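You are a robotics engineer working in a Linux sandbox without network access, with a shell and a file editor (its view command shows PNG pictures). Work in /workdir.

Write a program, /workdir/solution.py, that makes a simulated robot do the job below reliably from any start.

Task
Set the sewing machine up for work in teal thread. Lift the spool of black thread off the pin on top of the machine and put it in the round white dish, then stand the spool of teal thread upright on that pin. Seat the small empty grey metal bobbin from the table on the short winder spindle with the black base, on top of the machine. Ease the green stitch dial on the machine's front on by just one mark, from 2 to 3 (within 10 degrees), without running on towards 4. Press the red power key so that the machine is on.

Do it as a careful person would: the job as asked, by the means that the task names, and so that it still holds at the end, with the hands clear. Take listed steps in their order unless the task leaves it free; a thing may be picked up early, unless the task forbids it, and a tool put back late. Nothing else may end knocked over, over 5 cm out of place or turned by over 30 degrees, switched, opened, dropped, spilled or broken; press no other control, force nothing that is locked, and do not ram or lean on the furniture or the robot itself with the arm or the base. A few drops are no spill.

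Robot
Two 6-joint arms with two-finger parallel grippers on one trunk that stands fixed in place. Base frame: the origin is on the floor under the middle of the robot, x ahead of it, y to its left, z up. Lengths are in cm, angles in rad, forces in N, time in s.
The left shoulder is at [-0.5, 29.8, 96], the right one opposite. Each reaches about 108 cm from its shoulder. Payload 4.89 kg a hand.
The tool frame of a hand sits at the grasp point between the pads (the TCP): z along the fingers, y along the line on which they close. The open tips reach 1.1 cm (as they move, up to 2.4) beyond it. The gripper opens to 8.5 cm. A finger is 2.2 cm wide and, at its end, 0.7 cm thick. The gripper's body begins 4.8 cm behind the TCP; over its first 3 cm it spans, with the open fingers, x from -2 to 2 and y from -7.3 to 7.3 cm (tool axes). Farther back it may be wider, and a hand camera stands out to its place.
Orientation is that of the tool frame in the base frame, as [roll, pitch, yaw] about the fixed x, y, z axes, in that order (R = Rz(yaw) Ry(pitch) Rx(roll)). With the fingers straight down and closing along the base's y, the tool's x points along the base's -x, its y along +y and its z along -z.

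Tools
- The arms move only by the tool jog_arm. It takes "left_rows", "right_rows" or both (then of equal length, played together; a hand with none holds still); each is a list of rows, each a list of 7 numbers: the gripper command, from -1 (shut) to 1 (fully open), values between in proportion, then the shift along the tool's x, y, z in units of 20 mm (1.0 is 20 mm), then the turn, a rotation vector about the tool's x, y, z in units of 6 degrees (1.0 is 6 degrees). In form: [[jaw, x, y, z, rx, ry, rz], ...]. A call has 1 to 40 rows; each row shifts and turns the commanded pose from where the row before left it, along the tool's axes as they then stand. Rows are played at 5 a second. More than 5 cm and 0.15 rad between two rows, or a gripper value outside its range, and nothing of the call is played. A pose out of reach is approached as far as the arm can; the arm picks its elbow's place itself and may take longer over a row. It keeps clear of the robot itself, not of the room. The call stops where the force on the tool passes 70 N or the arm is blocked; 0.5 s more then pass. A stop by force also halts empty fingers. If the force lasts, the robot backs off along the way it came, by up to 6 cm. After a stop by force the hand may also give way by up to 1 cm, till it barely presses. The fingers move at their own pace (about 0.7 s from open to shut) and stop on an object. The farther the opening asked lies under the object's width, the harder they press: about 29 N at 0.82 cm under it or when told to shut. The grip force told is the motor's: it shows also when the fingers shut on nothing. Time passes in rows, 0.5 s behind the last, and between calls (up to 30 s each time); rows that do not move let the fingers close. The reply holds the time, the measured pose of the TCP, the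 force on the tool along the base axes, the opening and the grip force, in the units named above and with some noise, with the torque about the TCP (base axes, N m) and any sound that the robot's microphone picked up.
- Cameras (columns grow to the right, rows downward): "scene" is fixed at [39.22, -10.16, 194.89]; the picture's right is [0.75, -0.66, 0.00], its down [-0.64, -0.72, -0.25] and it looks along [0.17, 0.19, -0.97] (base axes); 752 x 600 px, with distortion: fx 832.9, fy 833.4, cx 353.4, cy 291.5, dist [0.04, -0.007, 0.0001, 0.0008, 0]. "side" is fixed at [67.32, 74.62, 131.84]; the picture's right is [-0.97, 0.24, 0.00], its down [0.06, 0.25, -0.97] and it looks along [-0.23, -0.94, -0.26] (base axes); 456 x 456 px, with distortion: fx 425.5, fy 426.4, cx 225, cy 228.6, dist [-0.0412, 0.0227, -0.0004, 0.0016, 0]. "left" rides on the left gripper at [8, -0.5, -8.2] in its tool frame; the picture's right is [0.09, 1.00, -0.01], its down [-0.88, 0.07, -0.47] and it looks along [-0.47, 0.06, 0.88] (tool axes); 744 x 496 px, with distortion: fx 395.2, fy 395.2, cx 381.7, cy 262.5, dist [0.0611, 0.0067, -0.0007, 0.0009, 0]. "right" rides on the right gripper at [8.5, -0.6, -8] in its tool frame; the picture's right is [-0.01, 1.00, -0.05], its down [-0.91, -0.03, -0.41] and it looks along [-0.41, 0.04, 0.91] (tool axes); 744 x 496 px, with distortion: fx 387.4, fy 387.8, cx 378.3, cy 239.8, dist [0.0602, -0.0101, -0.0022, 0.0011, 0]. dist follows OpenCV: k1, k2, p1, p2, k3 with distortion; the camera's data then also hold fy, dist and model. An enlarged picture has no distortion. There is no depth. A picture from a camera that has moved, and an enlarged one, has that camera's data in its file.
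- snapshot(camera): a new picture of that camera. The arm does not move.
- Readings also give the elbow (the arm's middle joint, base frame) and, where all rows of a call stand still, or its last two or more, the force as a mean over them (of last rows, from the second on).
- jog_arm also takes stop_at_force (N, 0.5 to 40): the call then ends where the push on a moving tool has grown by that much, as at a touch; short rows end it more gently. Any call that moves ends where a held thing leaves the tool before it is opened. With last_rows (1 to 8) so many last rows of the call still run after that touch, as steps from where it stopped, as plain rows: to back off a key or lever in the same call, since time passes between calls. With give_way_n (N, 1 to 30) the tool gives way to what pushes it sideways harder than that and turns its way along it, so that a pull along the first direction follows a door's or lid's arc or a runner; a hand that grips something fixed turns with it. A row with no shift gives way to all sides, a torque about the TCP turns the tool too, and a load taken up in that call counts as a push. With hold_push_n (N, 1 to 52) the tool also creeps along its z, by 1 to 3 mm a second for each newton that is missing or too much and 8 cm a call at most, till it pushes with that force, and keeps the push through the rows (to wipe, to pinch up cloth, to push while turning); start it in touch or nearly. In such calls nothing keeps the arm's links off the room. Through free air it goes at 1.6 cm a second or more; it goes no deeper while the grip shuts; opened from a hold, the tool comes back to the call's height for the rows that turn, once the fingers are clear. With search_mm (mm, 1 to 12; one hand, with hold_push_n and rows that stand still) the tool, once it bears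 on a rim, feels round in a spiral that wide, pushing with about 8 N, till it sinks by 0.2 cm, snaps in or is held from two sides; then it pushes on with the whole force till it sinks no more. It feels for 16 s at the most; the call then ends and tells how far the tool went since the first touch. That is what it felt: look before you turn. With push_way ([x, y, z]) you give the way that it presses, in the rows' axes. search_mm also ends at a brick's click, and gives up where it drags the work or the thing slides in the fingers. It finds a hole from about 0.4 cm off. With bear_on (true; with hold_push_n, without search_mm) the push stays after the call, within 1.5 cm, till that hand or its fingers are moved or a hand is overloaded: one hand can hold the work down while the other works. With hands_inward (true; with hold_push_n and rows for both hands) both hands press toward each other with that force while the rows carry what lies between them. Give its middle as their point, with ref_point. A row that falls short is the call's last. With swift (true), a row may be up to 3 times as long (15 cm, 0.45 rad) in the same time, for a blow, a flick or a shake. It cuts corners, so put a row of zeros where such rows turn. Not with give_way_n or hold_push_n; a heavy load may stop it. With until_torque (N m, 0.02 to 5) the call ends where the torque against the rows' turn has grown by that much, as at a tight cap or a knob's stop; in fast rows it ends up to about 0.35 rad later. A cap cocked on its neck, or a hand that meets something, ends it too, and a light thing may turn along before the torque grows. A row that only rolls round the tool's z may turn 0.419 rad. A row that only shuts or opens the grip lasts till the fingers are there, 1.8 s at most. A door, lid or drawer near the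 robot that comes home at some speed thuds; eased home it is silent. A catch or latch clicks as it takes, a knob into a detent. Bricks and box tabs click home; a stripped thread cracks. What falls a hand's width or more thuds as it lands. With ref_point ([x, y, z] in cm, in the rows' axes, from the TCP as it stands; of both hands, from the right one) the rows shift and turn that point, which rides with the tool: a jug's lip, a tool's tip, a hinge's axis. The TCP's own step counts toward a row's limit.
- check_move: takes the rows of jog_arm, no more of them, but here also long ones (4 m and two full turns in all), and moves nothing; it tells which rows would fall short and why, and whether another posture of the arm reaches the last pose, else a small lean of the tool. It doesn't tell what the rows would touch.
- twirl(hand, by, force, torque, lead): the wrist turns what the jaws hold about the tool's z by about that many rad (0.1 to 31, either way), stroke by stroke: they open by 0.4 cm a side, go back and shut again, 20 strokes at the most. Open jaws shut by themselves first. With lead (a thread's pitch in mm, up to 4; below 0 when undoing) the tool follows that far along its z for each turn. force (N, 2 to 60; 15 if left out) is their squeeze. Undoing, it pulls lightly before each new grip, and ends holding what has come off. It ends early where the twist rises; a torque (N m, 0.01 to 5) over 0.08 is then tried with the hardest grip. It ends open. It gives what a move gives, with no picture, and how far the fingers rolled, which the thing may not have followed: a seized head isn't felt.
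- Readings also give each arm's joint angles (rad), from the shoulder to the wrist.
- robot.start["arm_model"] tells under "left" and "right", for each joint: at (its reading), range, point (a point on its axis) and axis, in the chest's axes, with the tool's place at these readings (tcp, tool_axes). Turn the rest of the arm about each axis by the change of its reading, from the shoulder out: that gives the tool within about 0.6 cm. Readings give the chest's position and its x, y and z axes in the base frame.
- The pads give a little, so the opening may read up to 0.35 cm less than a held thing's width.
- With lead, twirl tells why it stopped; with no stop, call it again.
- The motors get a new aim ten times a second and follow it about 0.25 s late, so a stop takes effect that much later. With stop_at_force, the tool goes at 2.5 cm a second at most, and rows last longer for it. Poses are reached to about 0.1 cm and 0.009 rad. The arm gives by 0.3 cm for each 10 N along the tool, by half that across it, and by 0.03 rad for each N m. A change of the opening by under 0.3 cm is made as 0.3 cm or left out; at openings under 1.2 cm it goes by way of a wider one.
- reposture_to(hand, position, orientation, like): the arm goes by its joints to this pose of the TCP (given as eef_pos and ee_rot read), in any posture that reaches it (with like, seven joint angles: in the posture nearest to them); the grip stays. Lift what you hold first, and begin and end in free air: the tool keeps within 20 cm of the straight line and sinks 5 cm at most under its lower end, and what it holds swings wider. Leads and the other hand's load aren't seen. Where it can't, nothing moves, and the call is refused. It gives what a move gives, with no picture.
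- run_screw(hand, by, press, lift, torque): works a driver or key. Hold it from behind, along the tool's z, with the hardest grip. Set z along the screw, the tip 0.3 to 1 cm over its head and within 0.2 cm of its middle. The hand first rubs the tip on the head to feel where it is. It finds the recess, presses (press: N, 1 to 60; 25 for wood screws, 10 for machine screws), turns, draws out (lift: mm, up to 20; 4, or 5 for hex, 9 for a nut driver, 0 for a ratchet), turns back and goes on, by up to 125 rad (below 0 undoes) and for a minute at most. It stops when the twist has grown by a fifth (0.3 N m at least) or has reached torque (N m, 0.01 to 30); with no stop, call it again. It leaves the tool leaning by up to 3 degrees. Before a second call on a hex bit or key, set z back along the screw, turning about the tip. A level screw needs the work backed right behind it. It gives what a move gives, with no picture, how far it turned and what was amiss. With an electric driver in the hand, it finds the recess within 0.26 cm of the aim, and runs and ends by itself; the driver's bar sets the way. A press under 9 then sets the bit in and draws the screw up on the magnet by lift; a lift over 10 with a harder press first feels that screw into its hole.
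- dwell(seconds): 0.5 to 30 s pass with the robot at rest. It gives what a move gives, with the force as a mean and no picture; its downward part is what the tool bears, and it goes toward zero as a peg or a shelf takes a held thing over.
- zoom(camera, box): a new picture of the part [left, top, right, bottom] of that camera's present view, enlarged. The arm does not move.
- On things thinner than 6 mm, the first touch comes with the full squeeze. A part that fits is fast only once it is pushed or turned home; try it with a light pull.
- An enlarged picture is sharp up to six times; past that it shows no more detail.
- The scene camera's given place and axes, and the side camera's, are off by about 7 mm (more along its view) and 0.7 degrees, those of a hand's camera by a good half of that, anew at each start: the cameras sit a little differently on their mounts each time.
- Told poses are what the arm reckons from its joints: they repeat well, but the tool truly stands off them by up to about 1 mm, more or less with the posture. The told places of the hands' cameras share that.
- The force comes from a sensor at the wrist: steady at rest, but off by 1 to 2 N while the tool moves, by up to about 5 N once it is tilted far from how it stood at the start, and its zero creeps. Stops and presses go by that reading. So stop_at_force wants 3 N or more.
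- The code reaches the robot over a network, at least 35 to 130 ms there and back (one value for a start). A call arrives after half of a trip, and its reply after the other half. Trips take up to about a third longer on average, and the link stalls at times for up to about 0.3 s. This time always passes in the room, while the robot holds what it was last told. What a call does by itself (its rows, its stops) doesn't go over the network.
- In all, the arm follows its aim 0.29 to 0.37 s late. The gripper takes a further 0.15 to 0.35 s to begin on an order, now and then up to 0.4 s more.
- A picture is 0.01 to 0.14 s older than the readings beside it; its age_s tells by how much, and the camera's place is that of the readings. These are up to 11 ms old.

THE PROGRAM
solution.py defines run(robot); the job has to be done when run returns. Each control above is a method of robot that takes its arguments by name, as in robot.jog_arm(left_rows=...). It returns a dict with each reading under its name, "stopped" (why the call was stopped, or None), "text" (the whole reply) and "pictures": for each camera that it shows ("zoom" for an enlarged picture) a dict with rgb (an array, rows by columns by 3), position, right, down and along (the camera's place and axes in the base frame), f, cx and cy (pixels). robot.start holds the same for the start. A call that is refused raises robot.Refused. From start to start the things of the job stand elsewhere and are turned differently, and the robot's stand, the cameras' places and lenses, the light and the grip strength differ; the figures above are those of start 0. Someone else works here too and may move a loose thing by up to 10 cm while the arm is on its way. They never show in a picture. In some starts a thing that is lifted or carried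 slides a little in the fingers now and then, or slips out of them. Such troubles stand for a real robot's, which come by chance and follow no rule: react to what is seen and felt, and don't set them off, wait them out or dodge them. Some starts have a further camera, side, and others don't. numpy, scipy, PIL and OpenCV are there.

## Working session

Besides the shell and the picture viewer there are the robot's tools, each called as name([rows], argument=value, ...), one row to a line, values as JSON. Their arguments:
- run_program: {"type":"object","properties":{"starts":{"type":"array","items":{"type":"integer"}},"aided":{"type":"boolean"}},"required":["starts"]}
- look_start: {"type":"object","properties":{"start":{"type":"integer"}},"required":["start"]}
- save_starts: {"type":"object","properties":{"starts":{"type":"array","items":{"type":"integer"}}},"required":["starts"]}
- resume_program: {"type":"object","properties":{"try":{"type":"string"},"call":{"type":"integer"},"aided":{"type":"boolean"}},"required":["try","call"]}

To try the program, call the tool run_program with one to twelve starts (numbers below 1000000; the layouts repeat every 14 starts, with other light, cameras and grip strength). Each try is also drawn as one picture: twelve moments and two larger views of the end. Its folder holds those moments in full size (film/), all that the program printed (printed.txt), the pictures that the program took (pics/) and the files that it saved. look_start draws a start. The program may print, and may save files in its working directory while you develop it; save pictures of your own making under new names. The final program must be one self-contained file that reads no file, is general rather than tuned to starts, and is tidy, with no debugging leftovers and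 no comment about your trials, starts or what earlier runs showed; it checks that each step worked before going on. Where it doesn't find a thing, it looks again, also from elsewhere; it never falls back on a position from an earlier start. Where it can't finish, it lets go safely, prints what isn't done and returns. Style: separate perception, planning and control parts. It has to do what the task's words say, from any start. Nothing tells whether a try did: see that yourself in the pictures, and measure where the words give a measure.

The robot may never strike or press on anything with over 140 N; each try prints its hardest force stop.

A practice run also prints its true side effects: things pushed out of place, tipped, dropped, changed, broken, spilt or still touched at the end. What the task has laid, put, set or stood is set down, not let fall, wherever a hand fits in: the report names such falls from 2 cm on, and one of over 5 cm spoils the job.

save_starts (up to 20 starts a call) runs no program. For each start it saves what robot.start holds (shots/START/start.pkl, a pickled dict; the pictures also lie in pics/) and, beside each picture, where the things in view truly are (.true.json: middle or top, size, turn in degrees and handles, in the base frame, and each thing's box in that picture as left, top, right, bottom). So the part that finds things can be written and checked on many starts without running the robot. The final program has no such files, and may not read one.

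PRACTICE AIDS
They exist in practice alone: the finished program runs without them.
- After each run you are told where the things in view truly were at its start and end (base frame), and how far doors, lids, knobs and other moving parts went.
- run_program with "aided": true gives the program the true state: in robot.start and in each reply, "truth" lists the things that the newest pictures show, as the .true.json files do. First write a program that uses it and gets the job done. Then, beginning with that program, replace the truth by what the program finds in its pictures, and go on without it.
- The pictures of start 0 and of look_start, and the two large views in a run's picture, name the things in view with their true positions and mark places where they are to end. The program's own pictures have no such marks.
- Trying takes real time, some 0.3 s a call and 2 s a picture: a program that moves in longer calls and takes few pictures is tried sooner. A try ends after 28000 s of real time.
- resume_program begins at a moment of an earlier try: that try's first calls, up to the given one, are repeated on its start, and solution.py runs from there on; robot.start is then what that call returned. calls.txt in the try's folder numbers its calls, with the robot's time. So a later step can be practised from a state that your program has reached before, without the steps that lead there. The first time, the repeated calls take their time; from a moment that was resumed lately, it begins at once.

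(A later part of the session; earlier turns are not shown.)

run_program(starts=[5,6,9,10,11,12,13,22])

```text
start 5: the program ran to its end; ended at 249 s after 147 calls; force stops 0; side effects: none; picture: runs/010_start5/film.png
truly, at the start (base frame, cm): spool of thread middle [75.6, 9.4, 109.8], turned -91.0 degrees; sorting dish top [46.4, 1.7, 80.4], turned 132.0 degrees; spool of thread middle [67.8, -16.7, 82.2], turned 73.0 degrees; spool pin top [75.6, 9.4, 107.3], turned -91.0 degrees; empty bobbin middle [43.9, 16.4, 80.3], turned -137.0 degrees; bobbin winder spindle top [72.9, 1.4, 107.1], turned -91.0 degrees; stitch length dial middle [66.0, 1.4, 100.5], turned to -30.0 degrees (shut -90.0, open 90.0); sewing machine power key middle [66.2, -1.7, 91.9], slid to -0.0 (shut 0.0, open 0.3); bobbin winder middle [72.9, 1.4, 107.1], slid to 0.0 (shut 0.0, open 1.2); handwheel middle [73.1, -6.3, 101.2], turned to -0.0 degrees (shut 0.0, open 360.0)
truly, at the end (base frame, cm): spool of thread middle [46.3, 1.7, 82.9], turned -91.0 degrees; sorting dish top [46.4, 1.7, 80.4], turned 132.0 degrees; spool of thread middle [75.6, 9.5, 109.8], turned 68.0 degrees; spool pin top [75.6, 9.4, 107.3], turned -91.0 degrees; empty bobbin middle [72.9, 1.4, 107.7], turned -155.0 degrees; bobbin winder spindle top [72.9, 1.4, 107.1], turned -91.0 degrees; stitch length dial middle [66.0, 1.4, 100.5], turned to 29.9 degrees (shut -90.0, open 90.0); sewing machine power key middle [66.2, -1.7, 91.9], slid to -0.0 (shut 0.0, open 0.3)
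truly, parts that move: stitch length dial turns from -90 (shut) to 90 (open) degrees: -30 at the start, -30.3 to 29.9 on the way, 29.9 at the end; sewing machine power key slides from 0 (shut) to 3 (open) mm: -0 at the start, -0 to 2.3 on the way, -0 at the end; bobbin winder slides from 0 (shut) to 12 (open) mm: 0 at the start, 0 to 0.1 on the way, 0.1 at the end; handwheel turns from 0 (shut) to 360 (open) degrees: -0 at the start, -0 to -0 on the way, -0 at the end; take-up lever slides from 0 (shut) to 50 (open) mm: 0.1 at the start, 0.1 to 0.1 on the way, 0.1 at the end; reverse key slides from 0 (shut) to 3 (open) mm: -0 at the start, -0 to -0 on the way, -0 at the end; sew key slides from 0 (shut) to 3 (open) mm: -0 at the start, -0 to -0 on the way, -0 at the end; presser foot lever turns from 0 (shut) to 50 (open) degrees: -0 at the start, -0 to -0 on the way, -0 at the end
Trying again: the teal spool is no longer where it was.
The machine is set up and on.
calls 147 time 248.5 cpu 24

start 6: the program ran to its end; ended at 224 s after 137 calls; force stops 0; side effects: none; picture: runs/010_start6/film.png
truly, at the start (base frame, cm): spool of thread middle [71.1, 10.3, 110.0], turned -89.0 degrees; sorting dish top [43.8, 4.6, 80.6], turned -64.0 degrees; spool of thread middle [57.1, -1.3, 82.4], turned 166.0 degrees; spool pin top [71.1, 10.3, 107.5], turned -89.0 degrees; empty bobbin middle [38.5, -7.2, 80.5], turned -18.0 degrees; bobbin winder spindle top [68.7, 2.2, 107.3], turned -89.0 degrees; stitch length dial middle [61.7, 1.9, 100.7], turned to -30.0 degrees (shut -90.0, open 90.0); sewing machine power key middle [62.1, -1.2, 92.1], slid to -0.0 (shut 0.0, open 0.3); take-up lever middle [64.3, 25.8, 105.5], slid to 0.01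 (shut 0.0, open 5.0); bobbin winder middle [68.7, 2.2, 107.3], slid to 0.0 (shut 0.0, open 1.2); handwheel middle [69.1, -5.5, 101.4], turned to -0.0 degrees (shut 0.0, open 360.0)
truly, at the end (base frame, cm): spool of thread middle [43.6, 4.4, 83.1], turned -77.0 degrees; sorting dish top [43.8, 4.6, 80.6], turned -64.0 degrees; spool of thread middle [71.0, 10.2, 110.0], turned -174.0 degrees; spool pin top [71.1, 10.3, 107.5], turned -89.0 degrees; empty bobbin middle [68.7, 2.2, 107.9], turned -18.0 degrees; bobbin winder spindle top [68.7, 2.2, 107.3], turned -89.0 degrees; stitch length dial middle [61.7, 1.9, 100.7], turned to 29.8 degrees (shut -90.0, open 90.0); sewing machine power key middle [62.1, -1.2, 92.1], slid to -0.0 (shut 0.0, open 0.3); take-up lever middle [64.3, 25.8, 105.5], slid to 0.01 (shut 0.0, open 5.0)
truly, parts that move: stitch length dial turns from -90 (shut) to 90 (open) degrees: -30 at the start, -30.6 to 29.8 on the way, 29.8 at the end; sewing machine power key slides from 0 (shut) to 3 (open) mm: -0 at the start, -0 to 2.1 on the way, -0 at the end; take-up lever slides from 0 (shut) to 50 (open) mm: 0.1 at the start, 0.1 to 0.1 on the way, 0.1 at the end; bobbin winder slides from 0 (shut) to 12 (open) mm: 0 at the start, 0 to 0 on the way, 0 at the end; handwheel turns from 0 (shut) to 360 (open) degrees: -0 at the start, -0 to -0 on the way, -0 at the end; reverse key slides from 0 (shut) to 3 (open) mm: -0 at the start, -0 to -0 on the way, -0 at the end; sew key slides from 0 (shut) to 3 (open) mm: -0 at the start, -0 to -0 on the way, -0 at the end; spring catch of the winder spindle slides from 0 (shut) to 2 (open) mm: 0 at the start, 0 to 0 on the way, 0 at the end
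The machine is set up and on.
calls 137 time 223.6 cpu 24

start 9: the program ran to its end; ended at 222 s after 138 calls; force stops 0; side effects: none; picture: runs/010_start9/film.png
truly, at the start (base frame, cm): spool of thread middle [78.0, 7.2, 111.1], turned -92.0 degrees; sorting dish top [56.1, 1.6, 81.7], turned -60.0 degrees; spool of thread middle [63.4, -13.2, 83.5], turned 171.0 degrees; spool pin top [78.0, 7.2, 108.6], turned -92.0 degrees; empty bobbin middle [47.1, 14.0, 81.6], turned -119.0 degrees; bobbin winder spindle top [75.3, -0.7, 108.4], turned -92.0 degrees; stitch length dial middle [68.3, -0.7, 101.8], turned to -30.0 degrees (shut -90.0, open 90.0); sewing machine power key middle [68.5, -3.8, 93.2], slid to -0.0 (shut 0.0, open 0.3); take-up lever middle [72.0, 23.0, 106.6], slid to 0.01 (shut 0.0, open 5.0)
truly, at the end (base frame, cm): spool of thread middle [56.0, 1.6, 84.2], turned -91.0 degrees; sorting dish top [56.1, 1.6, 81.7], turned -60.0 degrees; spool of thread middle [77.9, 7.1, 111.1], turned -168.0 degrees; spool pin top [78.0, 7.2, 108.6], turned -92.0 degrees; empty bobbin middle [75.3, -0.8, 109.0], turned -118.0 degrees; bobbin winder spindle top [75.3, -0.7, 108.4], turned -92.0 degrees; stitch length dial middle [68.3, -0.7, 101.8], turned to 29.9 degrees (shut -90.0, open 90.0); sewing machine power key middle [68.5, -3.8, 93.2], slid to -0.0 (shut 0.0, open 0.3)
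truly, parts that move: stitch length dial turns from -90 (shut) to 90 (open) degrees: -30 at the start, -30.6 to 29.9 on the way, 29.9 at the end; sewing machine power key slides from 0 (shut) to 3 (open) mm: -0 at the start, -0 to 2.4 on the way, -0 at the end; take-up lever slides from 0 (shut) to 50 (open) mm: 0.1 at the start, 0.1 to 0.1 on the way, 0.1 at the end; bobbin winder slides from 0 (shut) to 12 (open) mm: 0 at the start, 0 to 0 on the way, 0 at the end; handwheel turns from 0 (shut) to 360 (open) degrees: -0 at the start, -0 to -0 on the way, 0 at the end; reverse key slides from 0 (shut) to 3 (open) mm: -0 at the start, -0 to -0 on the way, -0 at the end; sew key slides from 0 (shut) to 3 (open) mm: -0 at the start, -0 to -0 on the way, -0 at the end; presser foot lever turns from 0 (shut) to 50 (open) degrees: -0 at the start, -0 to -0 on the way, -0 at the end
The machine is set up and on.
calls 138 time 221.5 cpu 23

start 10: the program ran to its end; ended at 239 s after 147 calls; force stops 0; side effects: none; picture: runs/010_start10/film.png
truly, at the start (base frame, cm): spool of thread middle [72.8, 11.2, 110.0], turned -91.0 degrees; sorting dish top [43.0, 12.7, 80.6], turned -178.0 degrees; spool of thread middle [46.8, 0.2, 82.4], turned 45.0 degrees; spool pin top [72.8, 11.2, 107.5], turned -91.0 degrees; empty bobbin middle [54.0, 16.5, 80.4], turned -156.0 degrees; bobbin winder spindle top [70.2, 3.2, 107.3], turned -91.0 degrees; stitch length dial middle [63.2, 3.1, 100.7], turned to -30.0 degrees (shut -90.0, open 90.0); sewing machine power key middle [63.5, 0.0, 92.1], slid to -0.0 (shut 0.0, open 0.3); take-up lever middle [66.4, 26.9, 105.5], slid to 0.01 (shut 0.0, open 5.0); bobbin winder middle [70.2, 3.2, 107.3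], slid to 0.0 (shut 0.0, open 1.2); handwheel middle [70.4, -4.5, 101.4], turned to -0.0 degrees (shut 0.0, open 360.0); sew key middle [63.6, 6.2, 92.1], slid to -0.0 (shut 0.0, open 0.3); presser foot lever middle [71.9, 21.2, 94.4], turned to -0.0 degrees (shut 0.0, open 50.0)
truly, at the end (base frame, cm): spool of thread middle [42.9, 12.7, 83.1], turned -78.0 degrees; sorting dish top [43.0, 12.7, 80.6], turned -178.0 degrees; spool of thread middle [72.8, 11.2, 110.0], turned 50.0 degrees; spool pin top [72.8, 11.2, 107.5], turned -91.0 degrees; empty bobbin middle [70.2, 3.2, 107.9], turned -150.0 degrees; bobbin winder spindle top [70.2, 3.2, 107.3], turned -91.0 degrees; stitch length dial middle [63.2, 3.1, 100.7], turned to 30.0 degrees (shut -90.0, open 90.0); sewing machine power key middle [63.6, 0.0, 92.1], slid to -0.0 (shut 0.0, open 0.3); take-up lever middle [66.4, 26.9, 105.5], slid to 0.01 (shut 0.0, open 5.0)
truly, parts that move: stitch length dial turns from -90 (shut) to 90 (open) degrees: -30 at the start, -30 to 30 on the way, 30 at the end; sewing machine power key slides from 0 (shut) to 3 (open) mm: -0 at the start, -0 to 2.6 on the way, -0 at the end; take-up lever slides from 0 (shut) to 50 (open) mm: 0.1 at the start, 0.1 to 0.1 on the way, 0.1 at the end; bobbin winder slides from 0 (shut) to 12 (open) mm: 0 at the start, 0 to 0 on the way, 0 at the end; handwheel turns from 0 (shut) to 360 (open) degrees: -0 at the start, -0 to -0 on the way, -0 at the end; sew key slides from 0 (shut) to 3 (open) mm: -0 at the start, -0 to -0 on the way, -0 at the end; presser foot lever turns from 0 (shut) to 50 (open) degrees: -0 at the start, -0 to -0 on the way, -0 at the end; reverse key slides from 0 (shut) to 3 (open) mm: -0 at the start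, -0 to -0 on the way, -0 at the end
Trying again: the teal spool is no longer where it was.
The machine is set up and on.
calls 147 time 238.6 cpu 24

start 11: the program ran to its end; ended at 225 s after 141 calls; force stops 0; side effects: none; picture: runs/010_start11/film.png
truly, at the start (base frame, cm): spool of thread middle [77.3, 8.9, 109.3], turned -93.0 degrees; sorting dish top [46.5, 11.6, 79.8], turned 165.0 degrees; spool of thread middle [67.9, -10.8, 81.6], turned 100.0 degrees; spool pin top [77.3, 8.9, 106.7], turned -93.0 degrees; empty bobbin middle [57.3, 15.0, 79.7], turned 45.0 degrees; bobbin winder spindle top [74.3, 1.0, 106.6], turned -93.0 degrees; stitch length dial middle [67.4, 1.2, 99.9], turned to -30.0 degrees (shut -90.0, open 90.0); sewing machine power key middle [67.5, -1.9, 91.3], slid to -0.0 (shut 0.0, open 0.3); bobbin winder middle [74.3, 1.0, 106.6], slid to 0.0 (shut 0.0, open 1.2)
truly, at the end (base frame, cm): spool of thread middle [46.7, 11.8, 82.3], turned -78.0 degrees; sorting dish top [46.5, 11.6, 79.8], turned 165.0 degrees; spool of thread middle [77.2, 8.9, 109.3], turned 77.0 degrees; spool pin top [77.3, 8.9, 106.7], turned -93.0 degrees; empty bobbin middle [74.3, 1.0, 107.2], turned 41.0 degrees; bobbin winder spindle top [74.3, 1.0, 106.6], turned -93.0 degrees; stitch length dial middle [67.4, 1.2, 99.9], turned to 30.0 degrees (shut -90.0, open 90.0); sewing machine power key middle [67.5, -1.9, 91.3], slid to -0.0 (shut 0.0, open 0.3)
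truly, parts that move: stitch length dial turns from -90 (shut) to 90 (open) degrees: -30 at the start, -30 to 30 on the way, 30 at the end; sewing machine power key slides from 0 (shut) to 3 (open) mm: -0 at the start, -0 to 2.3 on the way, -0 at the end; bobbin winder slides from 0 (shut) to 12 (open) mm: 0 at the start, 0 to 0 on the way, 0 at the end; handwheel turns from 0 (shut) to 360 (open) degrees: -0 at the start, -0 to -0 on the way, -0 at the end; take-up lever slides from 0 (shut) to 50 (open) mm: 0.1 at the start, 0.1 to 0.1 on the way, 0.1 at the end; reverse key slides from 0 (shut) to 3 (open) mm: -0 at the start, -0 to -0 on the way, -0 at the end; sew key slides from 0 (shut) to 3 (open) mm: -0 at the start, -0 to -0 on the way, -0 at the end; spring catch of the winder spindle slides from 0 (shut) to 2 (open) mm: 0 at the start, 0 to 0 on the way, 0 at the end
Trying again: the black spool does not show where it was put.
The machine is set up and on.
calls 141 time 225.1 cpu 25

start 12: the program ran to its end; ended at 236 s after 147 calls; force stops 0; side effects: none; picture: runs/010_start12/film.png
truly, at the start (base frame, cm): spool of thread middle [72.4, 4.0, 110.2], turned -90.0 degrees; sorting dish top [49.4, -4.4, 80.8], turned 124.0 degrees; spool of thread middle [50.7, -16.0, 82.6], turned -84.0 degrees; spool pin top [72.4, 4.0, 107.7], turned -90.0 degrees; empty bobbin middle [38.7, -4.9, 80.7], turned 161.0 degrees; bobbin winder spindle top [69.9, -4.0, 107.5], turned -90.0 degrees; stitch length dial middle [62.9, -4.1, 100.9], turned to -30.0 degrees (shut -90.0, open 90.0); sewing machine power key middle [63.2, -7.2, 92.3], slid to -0.0 (shut 0.0, open 0.3); take-up lever middle [66.1, 19.7, 105.7], slid to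 0.01 (shut 0.0, open 5.0); bobbin winder middle [69.9, -4.0, 107.5], slid to 0.0 (shut 0.0, open 1.2); handwheel middle [70.1, -11.7, 101.6], turned to -0.0 degrees (shut 0.0, open 360.0)
truly, at the end (base frame, cm): spool of thread middle [49.3, -4.3, 83.3], turned -82.0 degrees; sorting dish top [49.4, -4.4, 80.8], turned 124.0 degrees; spool of thread middle [72.4, 4.0, 110.2], turned -83.0 degrees; spool pin top [72.4, 4.0, 107.7], turned -90.0 degrees; empty bobbin middle [69.9, -4.0, 108.1], turned 161.0 degrees; bobbin winder spindle top [69.9, -4.0, 107.5], turned -90.0 degrees; stitch length dial middle [62.9, -4.1, 100.9], turned to 30.1 degrees (shut -90.0, open 90.0); sewing machine power key middle [63.2, -7.2, 92.3], slid to -0.0 (shut 0.0, open 0.3); take-up lever middle [66.1, 19.7, 105.7], slid to 0.01 (shut 0.0, open 5.0)
truly, parts that move: stitch length dial turns from -90 (shut) to 90 (open) degrees: -30 at the start, -30 to 30.1 on the way, 30.1 at the end; sewing machine power key slides from 0 (shut) to 3 (open) mm: -0 at the start, -0 to 2.1 on the way, -0 at the end; take-up lever slides from 0 (shut) to 50 (open) mm: 0.1 at the start, 0.1 to 0.1 on the way, 0.1 at the end; bobbin winder slides from 0 (shut) to 12 (open) mm: 0 at the start, 0 to 0 on the way, 0 at the end; handwheel turns from 0 (shut) to 360 (open) degrees: -0 at the start, -0 to -0 on the way, -0 at the end; reverse key slides from 0 (shut) to 3 (open) mm: -0 at the start, -0 to -0 on the way, -0 at the end; sew key slides from 0 (shut) to 3 (open) mm: -0 at the start, -0 to -0 on the way, -0 at the end; presser foot lever turns from 0 (shut) to 50 (open) degrees: -0 at the start, -0 to -0 on the way, -0 at the end
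Trying again: the bobbin is no longer where it was.
The machine is set up and on.
calls 147 time 235.7 cpu 24

start 13: the program ran to its end; ended at 222 s after 135 calls; force stops 0; side effects: none; picture: runs/010_start13/film.png
truly, at the start (base frame, cm): spool of thread middle [72.4, 7.6, 109.6], turned -95.0 degrees; sorting dish top [47.5, -0.9, 80.2], turned -17.0 degrees; spool of thread middle [55.3, -14.0, 82.0], turned 100.0 degrees; spool pin top [72.4, 7.6, 107.1], turned -95.0 degrees; empty bobbin middle [40.1, 14.2, 80.1], turned -136.0 degrees; bobbin winder spindle top [69.3, -0.2, 107.0], turned -95.0 degrees; stitch length dial middle [62.3, 0.2, 100.3], turned to -30.0 degrees (shut -90.0, open 90.0); sewing machine power key middle [62.4, -3.0, 91.7], slid to -0.0 (shut 0.0, open 0.3); take-up lever middle [67.2, 23.7, 105.1], slid to 0.01 (shut 0.0, open 5.0); bobbin winder middle [69.3, -0.2, 107.0], slid to 0.0 (shut 0.0, open 1.2); handwheel middle [69.0, -7.9, 101.0], turned to -0.0 degrees (shut 0.0, open 360.0)
truly, at the end (base frame, cm): spool of thread middle [47.2, -1.0, 82.7], turned -94.0 degrees; sorting dish top [47.5, -0.9, 80.2], turned -17.0 degrees; spool of thread middle [72.4, 7.6, 109.6], turned 112.0 degrees; spool pin top [72.4, 7.6, 107.1], turned -95.0 degrees; empty bobbin middle [69.3, -0.3, 107.5], turned -155.0 degrees; bobbin winder spindle top [69.3, -0.2, 107.0], turned -95.0 degrees; stitch length dial middle [62.3, 0.2, 100.3], turned to 30.3 degrees (shut -90.0, open 90.0); sewing machine power key middle [62.4, -3.0, 91.7], slid to -0.0 (shut 0.0, open 0.3)
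truly, parts that move: stitch length dial turns from -90 (shut) to 90 (open) degrees: -30 at the start, -30 to 30.3 on the way, 30.3 at the end; sewing machine power key slides from 0 (shut) to 3 (open) mm: -0 at the start, -0 to 2.5 on the way, -0 at the end; take-up lever slides from 0 (shut) to 50 (open) mm: 0.1 at the start, 0.1 to 0.1 on the way, 0.1 at the end; bobbin winder slides from 0 (shut) to 12 (open) mm: 0 at the start, 0 to 0 on the way, 0 at the end; handwheel turns from 0 (shut) to 360 (open) degrees: -0 at the start, -0 to -0 on the way, -0 at the end; reverse key slides from 0 (shut) to 3 (open) mm: -0 at the start, -0 to -0 on the way, -0 at the end; sew key slides from 0 (shut) to 3 (open) mm: -0 at the start, -0 to -0 on the way, -0 at the end; needle bar slides from 0 (shut) to 24 (open) mm: 0.2 at the start, 0.2 to 0.2 on the way, 0.2 at the end
The machine is set up and on.
calls 135 time 222.4 cpu 22

start 22: the program ran to its end; ended at 243 s after 149 calls; force stops 0; side effects: none; picture: runs/010_start22/film.png
truly, at the start (base frame, cm): spool of thread middle [70.2, 19.0, 110.7], turned -83.0 degrees; sorting dish top [40.6, 6.4, 81.3], turned 64.0 degrees; spool of thread middle [51.7, -5.0, 83.1], turned -176.0 degrees; spool pin top [70.2, 19.0, 108.2], turned -83.0 degrees; empty bobbin middle [49.5, 18.0, 81.2], turned -105.0 degrees; bobbin winder spindle top [68.7, 10.7, 108.0], turned -83.0 degrees; stitch length dial middle [61.8, 9.7, 101.4], turned to -30.0 degrees (shut -90.0, open 90.0); sewing machine power key middle [62.5, 6.7, 92.8], slid to -0.0 (shut 0.0, open 0.3); take-up lever middle [61.8, 33.8, 106.2], slid to 0.01 (shut 0.0, open 5.0); bobbin winder middle [68.7, 10.7, 108.0], slid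 to 0.0 (shut 0.0, open 1.2)
truly, at the end (base frame, cm): spool of thread middle [40.6, 6.4, 83.8], turned -84.0 degrees; sorting dish top [40.6, 6.4, 81.3], turned 64.0 degrees; spool of thread middle [70.1, 19.0, 110.7], turned -159.0 degrees; spool pin top [70.2, 19.0, 108.2], turned -83.0 degrees; empty bobbin middle [68.7, 10.7, 108.6], turned -83.0 degrees; bobbin winder spindle top [68.7, 10.7, 108.0], turned -83.0 degrees; stitch length dial middle [61.8, 9.7, 101.4], turned to 29.8 degrees (shut -90.0, open 90.0); sewing machine power key middle [62.5, 6.7, 92.8], slid to -0.0 (shut 0.0, open 0.3); take-up lever middle [61.8, 33.8, 106.2], slid to 0.01 (shut 0.0, open 5.0)
truly, parts that move: stitch length dial turns from -90 (shut) to 90 (open) degrees: -30 at the start, -30 to 29.8 on the way, 29.8 at the end; sewing machine power key slides from 0 (shut) to 3 (open) mm: -0 at the start, -0 to 2 on the way, -0 at the end; take-up lever slides from 0 (shut) to 50 (open) mm: 0.1 at the start, 0.1 to 0.1 on the way, 0.1 at the end; bobbin winder slides from 0 (shut) to 12 (open) mm: 0 at the start, 0 to 0 on the way, 0 at the end; handwheel turns from 0 (shut) to 360 (open) degrees: -0 at the start, -0 to -0 on the way, 0 at the end; reverse key slides from 0 (shut) to 3 (open) mm: -0 at the start, -0 to -0 on the way, -0 at the end; sew key slides from 0 (shut) to 3 (open) mm: -0 at the start, -0 to -0 on the way, -0 at the end; presser foot lever turns from 0 (shut) to 50 (open) degrees: -0 at the start, -0 to -0 on the way, -0 at the end
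Trying again: the teal spool is no longer where it was.
The machine is set up and on.
calls 149 time 242.6 cpu 25
```

```bash
cd /workdir && wc -l src/*.py && cat src/00_head.py src/10_view.py
```

```text
  169 src/00_head.py
  262 src/10_view.py
  249 src/12_find.py
   39 src/14_cams.py
   79 src/20_kin.py
  189 src/22_plan.py
   83 src/30_arm.py
  332 src/32_skills.py
   70 src/40_job.py
 1472 total
"""Set a sewing machine up for work in teal thread.

The steps: black spool into the dish, teal spool onto the pin, bobbin onto the
winder spindle, stitch dial from 2 to 3, power on.

The file has five parts: geometry, perception, planning, control and the job.
Lengths are in cm, angles in rad and forces in N; poses are 4 x 4 matrices.
"""
import itertools
from collections import namedtuple
from contextlib import contextmanager, suppress
from dataclasses import dataclass
from functools import cached_property, partial

import cv2
import numpy as np
from scipy.optimize import least_squares
from scipy.sparse.csgraph import dijkstra
from scipy.spatial.transform import Rotation


class Trouble(Exception):
    """Something was not found, cannot be reached or did not go as planned."""


# =============================================================================
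# Geometry
# =============================================================================

X, Y, Z = np.eye(3)
DEG = np.pi / 180


def unit(vectors):
    return vectors / np.maximum(np.linalg.norm(vectors, axis=-1, keepdims=True), 1e-12)


def shift(offset):
    """The pose(s) of a pure shift."""
    offset = np.asarray(offset, float)
    poses = np.tile(np.eye(4), offset.shape[:-1] + (1, 1))
    poses[..., :3, 3] = offset
    return poses


def turn(axis, angle=1.0):
    """The pose(s) of a pure turn about an axis through the origin."""
    vectors = np.multiply.outer(np.nan_to_num(angle), axis)
    poses = shift(np.zeros_like(vectors))
    matrices = Rotation.from_rotvec(vectors.reshape(-1, 3)).as_matrix()
    poses[..., :3, :3] = matrices.reshape(vectors.shape + (3,))
    return poses


def inverse(pose):
    return np.linalg.inv(pose)


def apply(pose, points):
    """Points of a frame, given in the frame that its pose refers to."""
    return np.asarray(points, float) @ pose[:3, :3].T + pose[:3, 3]


def origin(pose):
    return pose[..., :3, 3]


def turn_vector(pose):
    return Rotation.from_matrix(pose[:3, :3]).as_rotvec()


def gap(first, second):
    """The distance and the angle between two poses."""
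    step = inverse(first) @ second
    return np.linalg.norm(origin(step)), np.linalg.norm(turn_vector(step))


def between(first, second, part):
    """The pose that lies a part of the straight way from one pose to another."""
    pose = first @ turn(turn_vector(inverse(first) @ second), part)
    pose[:3, 3] = origin(first) + part * (origin(second) - origin(first))
    return pose


def pose_from_axes(position, x_axis, y_axis, z_axis):
    pose = shift(position)
    pose[:3, :3] = Rotation.from_matrix(np.column_stack([x_axis, y_axis, z_axis])).as_matrix()
    return pose


def raised(pose, height):
    return shift(height * Z) @ pose


def heading(azimuth, dip):
    """The direction that points at an azimuth and dips below the horizontal."""
    return np.cos(dip) * (np.cos(azimuth) * X + np.sin(azimuth) * Y) - np.sin(dip) * Z


def ring(point, count):
    """A point repeated evenly round the z axis."""
    return turn(Z, np.arange(count) * 2 * np.pi / count)[:, :3, :3] @ point


def angle_about(axis, first, second):
    """The turn about an axis that brings one direction nearest to another."""
    cosine = np.sum(first * second, -1) - (first @ axis) * (second @ axis)
    return np.arctan2(np.cross(first, second) @ axis, cosine)


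def wrap(angle, middle=0.0):
    return (angle - middle + np.pi) % (2 * np.pi) - np.pi + middle


def grid(*ranges):
    """All combinations of the values, one to a row."""
    return np.stack(np.meshgrid(*ranges, indexing="ij"), -1).reshape(-1, len(ranges)).astype(float)


def span(reach, step):
    """Even steps from -reach to reach that include zero."""
    count = int(np.ceil(reach / step - 1e-9))
    return np.arange(-count, count + 1) * step


def ramp(values, low, high):
    return np.clip((values - low) / (high - low), 0, 1)


Drum = namedtuple("Drum", "radius low high")  # a cylinder about the z axis
Box = namedtuple("Box", "low high")           # two opposite corners


def distance_to(solid, points):
    """How far points lie outside a box or a drum; below zero inside it."""
    if isinstance(solid, Drum):
        points = np.stack([np.hypot(points[..., 0], points[..., 1]), points[..., 2]], -1)
        solid = Box((-solid.radius, solid.low), (solid.radius, solid.high))
    beyond = np.maximum(np.array(solid.low) - points, points - np.array(solid.high))
    return np.linalg.norm(np.maximum(beyond, 0), axis=-1) + np.minimum(beyond.max(-1), 0)


def slab_crossing(start, way, low, high):
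    """Where the lines start + t * way enter and leave the range from low to high."""
    way = np.where(abs(way) < 1e-9, 1e-9, way)
    first, second = (low - start) / way, (high - start) / way
    return np.minimum(first, second), np.maximum(first, second)


def hidden_by_drum(points, eye, drum, skin=0.012):
    way = eye - points
    enter, leave = slab_crossing(points[:, 2], way[:, 2], drum.low + skin, drum.high - skin)
    length = np.maximum(np.sum(way[:, :2] ** 2, 1), 1e-12)
    nearest = -np.sum(points[:, :2] * way[:, :2], 1) / length
    outside = (np.sum(points[:, :2] ** 2, 1) - (drum.radius - skin) ** 2) / length
    half = np.sqrt(np.maximum(nearest ** 2 - outside, 0))
    return np.minimum(leave, nearest + half) > np.maximum(np.maximum(enter, nearest - half), 0)


def hidden_by_screens(points, eye, screens):
    """Which points lie behind any of the screens, given as pairs of a pose and a box."""
    hidden = np.zeros(len(points), bool)
    for pose, box in screens:
        start, end = apply(inverse(pose), points), apply(inverse(pose), eye)
        enter, leave = slab_crossing(start, end - start, np.array(box.low), np.array(box.high))
        hidden |= np.minimum(leave.min(1), 1) > np.maximum(enter.max(1), 0)
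    return hidden


# =============================================================================
# Perception: pictures, and fitting known shapes to their edges
# =============================================================================

@dataclass(frozen=True)
class Shape:
    """A turned part: drums on a common z axis, and a hole through them."""
    drums: tuple
    bore: float = 0.0

    @property
    def radius(self):
        return max(drum.radius for drum in self.drums)

    @property
    def low(self):
        return min(drum.low for drum in self.drums)

    @property
    def high(self):
        return max(drum.high for drum in self.drums)

    def scaled(self, size):
        return Shape(tuple(Drum(*(size * np.array(drum))) for drum in self.drums), size * self.bore)

    def outline(self, eye):
        """Points on the edges that show from an eye, and the edges' directions there."""
        spacing = self.radius / 10
        rims = [(drum.radius, z) for drum in self.drums for z in {drum.low, drum.high}]
        rims += [(self.bore, z) for z in {self.low, self.high} if self.bore]
        points, ways = [], []
        for radius, z in rims:
            spokes = ring(X, max(32, int(2 * np.pi * radius / spacing)))
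            points.append(radius * spokes + z * Z)
            ways.append(np.cross(Z, spokes))
        distance, bearing = np.hypot(*eye[:2]), np.arctan2(eye[1], eye[0])
        for drum, side in itertools.product(self.drums, (-1, 1)):
            if distance > drum.radius:
                foot = drum.radius * heading(bearing + side * np.arccos(drum.radius / distance), 0)
                count = int((drum.high - drum.low) * distance / np.linalg.norm(eye) / spacing)
                points.append(foot + np.outer(np.linspace(drum.low, drum.high, count + 2)[1:-1], Z))
                ways.append(np.tile(Z, (count, 1)))
        points, ways = np.vstack(points), np.vstack(ways)
        shown = ~np.any([hidden_by_drum(points, eye, drum) for drum in self.drums], 0)
        return points[shown], ways[shown]


def camera_pose(picture):
    return pose_from_axes(*(picture[key] for key in ("position", "right", "down", "along")))


def sample(image, pixels):
    """An image's values at pixel places of any array shape; zero outside the image."""
    flat = np.clip(pixels, -1e4, 1e4).reshape(-1, 2).astype(np.float32)
    padded = np.pad(flat, ((0, 1024 - len(flat) % 1024), (0, 0))).reshape(-1, 1024, 2)
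    values = cv2.remap(image, padded, None, cv2.INTER_LINEAR).reshape((-1,) + image.shape[2:])
    return values[:len(flat)].reshape(pixels.shape[:-1] + image.shape[2:])


def blur(image, sigma):
    return cv2.GaussianBlur(np.asarray(image, np.float32), (0, 0), sigma)


class View:
    """A picture freed of distortion, its camera's pose, and the screens that hide things in it."""

    def __init__(self, picture, correction=np.eye(4), screens=()):
        self.size = np.array(picture["rgb"].shape[1::-1])
        self.lens = np.array([[picture["f"], 0, picture["cx"]],
                              [0, picture.get("fy", picture["f"]), picture["cy"]], [0, 0, 1]], float)
        places, _ = cv2.initUndistortRectifyMap(
            self.lens, np.array(picture.get("dist", np.zeros(5)), float), None, self.lens,
            self.size.tolist(), cv2.CV_32FC2)
        self.rgb = cv2.remap(np.asarray(picture["rgb"], np.float32), places, None,
                             cv2.INTER_CUBIC, borderMode=cv2.BORDER_REPLICATE).clip(0, 255)
        self.pose = camera_pose(picture) @ correction
        self.eye = origin(self.pose)
        self.projection = self.lens @ inverse(self.pose)[:3]
        self.screens = screens
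        self.fields = {}

    def project(self, points):
        scaled = apply(self.projection, points)
        return scaled[..., :2] / np.maximum(scaled[..., 2:], 1e-3)

    def scale(self, point):
        """Pixels to a cm at a point."""
        return self.lens[0, 0] / max(apply(self.projection, point)[2], 1.0)

    def shows(self, points):
        pixels = self.project(points)
        inside = np.all((pixels > 2) & (pixels < self.size - 3), -1)
        return inside & ~hidden_by_screens(points, self.eye, self.screens)

    def colours(self, points):
        return sample(self.smooth, self.project(points))

    @cached_property
    def white(self):
        return np.percentile(self.rgb[::4, ::4], 85, axis=(0, 1)).astype(np.float32)

    @cached_property
    def smooth(self):
        return blur(self.rgb, 1.0)

    @cached_property
    def slopes(self):
        return [cv2.Sobel(self.smooth, cv2.CV_32F, dx, 1 - dx, scale=1 / 8) for dx in (1, 0)]

    @cached_property
    def grain(self):
        """The slope from which on an edge stands out of the picture's noise."""
        across, down = self.slopes
        steepness = np.sqrt(np.mean(across ** 2 + down ** 2, 2))
        return max(0.6, 3.0 * float(np.percentile(steepness, 35)))

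    @cached_property
    def edges(self):
        """Thin edges as vectors at twice their normal's angle, so that their sign drops out."""
        across, down = self.slopes
        doubled = np.dstack([np.mean(across ** 2 - down ** 2, 2), np.mean(2 * across * down, 2)])
        power = np.linalg.norm(doubled, axis=2)
        angle = np.arctan2(doubled[..., 1], doubled[..., 0]) / 2
        normals = np.dstack([np.cos(angle), np.sin(angle)])
        pixels = np.dstack(np.meshgrid(*map(np.arange, self.size)))
        crest = (power >= sample(power, pixels + normals)) & (power > sample(power, pixels - normals))
        return doubled * (crest * power / (power ** 2 + self.grain ** 4))[..., None]

    def edge_field(self, width):
        """The edges spread over a width in pixels, 1 on a clear edge."""
        sigma = 2 ** (round(2 * np.log2(np.clip(width, 0.8, 16))) / 2)
        if sigma not in self.fields:
            self.fields[sigma] = blur(self.edges, sigma) * float(np.sqrt(2 * np.pi) * sigma)
        return self.fields[sigma]

    def trace(self, shape, pose):
        """A shape's edge points, in its own frame, and their normals in the picture."""
        points, ways = shape.outline(apply(inverse(pose), self.eye))
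        along = unit(self.project(apply(pose, points + 0.01 * ways)) - self.project(apply(pose, points)))
        return points, along[:, ::-1] * (1, -1)

    def nearest_edges(self, pixels, normals, reach):
        """How far along each normal the likeliest edge lies (pixels); NaN where there is none."""
        steps = span(reach + 1, 0.5)
        places = pixels[:, None] + steps[:, None] * normals[:, None]
        across, down = (sample(slope, places) for slope in self.slopes)
        outward = across * normals[:, :1, None] + down * normals[:, 1:, None]
        steep = np.sqrt(np.mean(outward ** 2, 2))
        square_on = steep ** 2 > 0.75 * np.mean(across ** 2 + down ** 2, 2)
        before, at, after = steep[:, :-2], steep[:, 1:-1], steep[:, 2:]
        peak = (at >= before) & (at > after) & (at > self.grain) & square_on[:, 1:-1]
        offsets = steps[1:-1] + 0.25 * peak * (after - before) / np.maximum(2 * at - before - after, 1e-6)
        merit = (peak & (abs(offsets) <= reach)) * at / (at + 2 * self.grain)
        merit = merit * np.exp(-(offsets / reach) ** 2)
        rows, best = np.arange(len(pixels)), merit.argmax(1)
        return np.where(merit[rows, best] > 0, offsets[rows, best], np.nan)


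def search(view, shape, poses, offsets, step, keep, least=0.0):
    """Of the poses, each shifted by the offsets, the few whose outlines lie best on edges."""
    found = []
    for pose in poses:
        points, normals = view.trace(shape, pose)
        field = view.edge_field(0.6 * step * view.scale(origin(pose)))
        x, y = normals[::2].T.astype(np.float32)
        edges = sample(field, view.project(apply(pose, points[::2]) + offsets[:, None]))
        scores = np.clip(edges[..., 0] * (x * x - y * y) + edges[..., 1] * 2 * x * y, -0.2, 1).mean(1)
        for _ in range(keep):
            best = scores.argmax()
            found.append((scores[best], shift(offsets[best]) @ pose))
            scores[np.linalg.norm(offsets - offsets[best], axis=1) < 2.5 * step] = -1
    found.sort(key=lambda entry: -entry[0])
    return [pose for score, pose in found[:keep] if score > least]


Fit = namedtuple("Fit", "pose quality camera")
NO_FIT = Fit(np.eye(4), 0.0, np.eye(4))
GOOD_FIT, FAIR_FIT = 0.55, 0.4


def refine(view, shape, place, spread, reach):
    """Fit a shape to the edges within reach of its outline.

    place(values) gives the shape's pose, and spread tells how far each value may
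    stray from zero. The quality is the part of the outline that ends on an edge.
    """
    spread = np.asarray(spread, float)
    values = np.zeros(len(spread))
    scale = view.scale(origin(place(values)))
    close = max(0.022 * shape.radius, 1.1 / scale)

    def match(width):
        pose = place(values)
        points, normals = view.trace(shape, pose)
        pixels, shown = view.project(apply(pose, points)), view.shows(apply(pose, points))
        offsets = view.nearest_edges(pixels, normals, width * scale)
        met = shown & np.isfinite(offsets)
        targets = np.sum(pixels * normals, 1) + offsets
        return points[met], normals[met], targets[met], met.sum() / max(shown.sum(), 0.6 * len(met), 1)

    def misses(trial):
        return (np.sum(view.project(apply(place(trial), points)) * normals, 1) - targets) / scale

    for width in np.geomspace(max(reach, 2 * close), 1.5 * close, 5):
        points, normals, targets, _ = match(width)
        for _ in range(3):
            miss = misses(values)
            slopes = np.column_stack([(misses(values + step) - miss) / 1e-4
                                      for step in 1e-4 * np.eye(len(values))])
            weighted = slopes.T / (1 + (3 * miss / width) ** 2) / width ** 2
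            values -= np.linalg.solve(weighted @ slopes + np.diag(spread ** -2),
                                      weighted @ miss + values / spread ** 2)
    return Fit(place(values), match(close)[3], view.pose)


def best_fit(fits):
    return max(fits, key=lambda fit: fit.quality, default=NO_FIT)


def locate(view, shape, poses, reach, lean=1e-5):
    """Find a shape within reach of any of some poses; its size tells its distance.

    lean is how far its axis may be expected to stray from theirs.
    """
    def settle(start):
        def place(values):
            return shift(values[:3]) @ start @ turn((*values[3:], 0))
        return refine(view, shape, place, (1, 1, 1, lean, lean), 2 * step)

    step = shape.radius / 10
    ray = unit(origin(poses[0]) - view.eye)
    across = unit(np.cross(view.pose[:3, 1], ray))
    offsets = grid(span(reach, step), span(reach, step)) @ np.array([across, np.cross(ray, across)])
    trials = [shift(depth * ray) @ pose for pose in poses for depth in span(reach - 0.3, 0.8)]
    return best_fit(map(settle, search(view, shape, trials, offsets, step, keep=4)))


def triangulate(fits, correction=np.eye(4)):
    """From fits in several views: a thing's place, its size against the shape's, and the misses."""
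    rows, values = [[0, 0, 0, 1]], [1]
    for fit in fits:
        camera = fit.camera @ correction
        ray = camera[:3, :3] @ origin(inverse(fit.camera) @ fit.pose)
        trust = np.eye(3) - 0.7 * np.outer(unit(ray), unit(ray))
        rows.extend(trust @ np.column_stack([np.eye(3), -ray]))
        values.extend(trust @ origin(camera))
    solution = np.linalg.lstsq(rows, values, rcond=None)[0]
    return solution[:3], solution[3], (rows @ solution - values)[1:]


def camera_correction(series):
    """The change to the camera's pose under which each series of fits meets in one point."""
    def correction(values):
        return shift(values[:3]) @ turn(values[3:])

    def misses(values):
        prior = values * np.repeat((0.02, 1.0), 3)
        return np.concatenate([triangulate(fits, correction(values))[2] for fits in series] + [prior])

    return correction(least_squares(misses, np.zeros(6), loss="soft_l1", f_scale=0.03).x)
```

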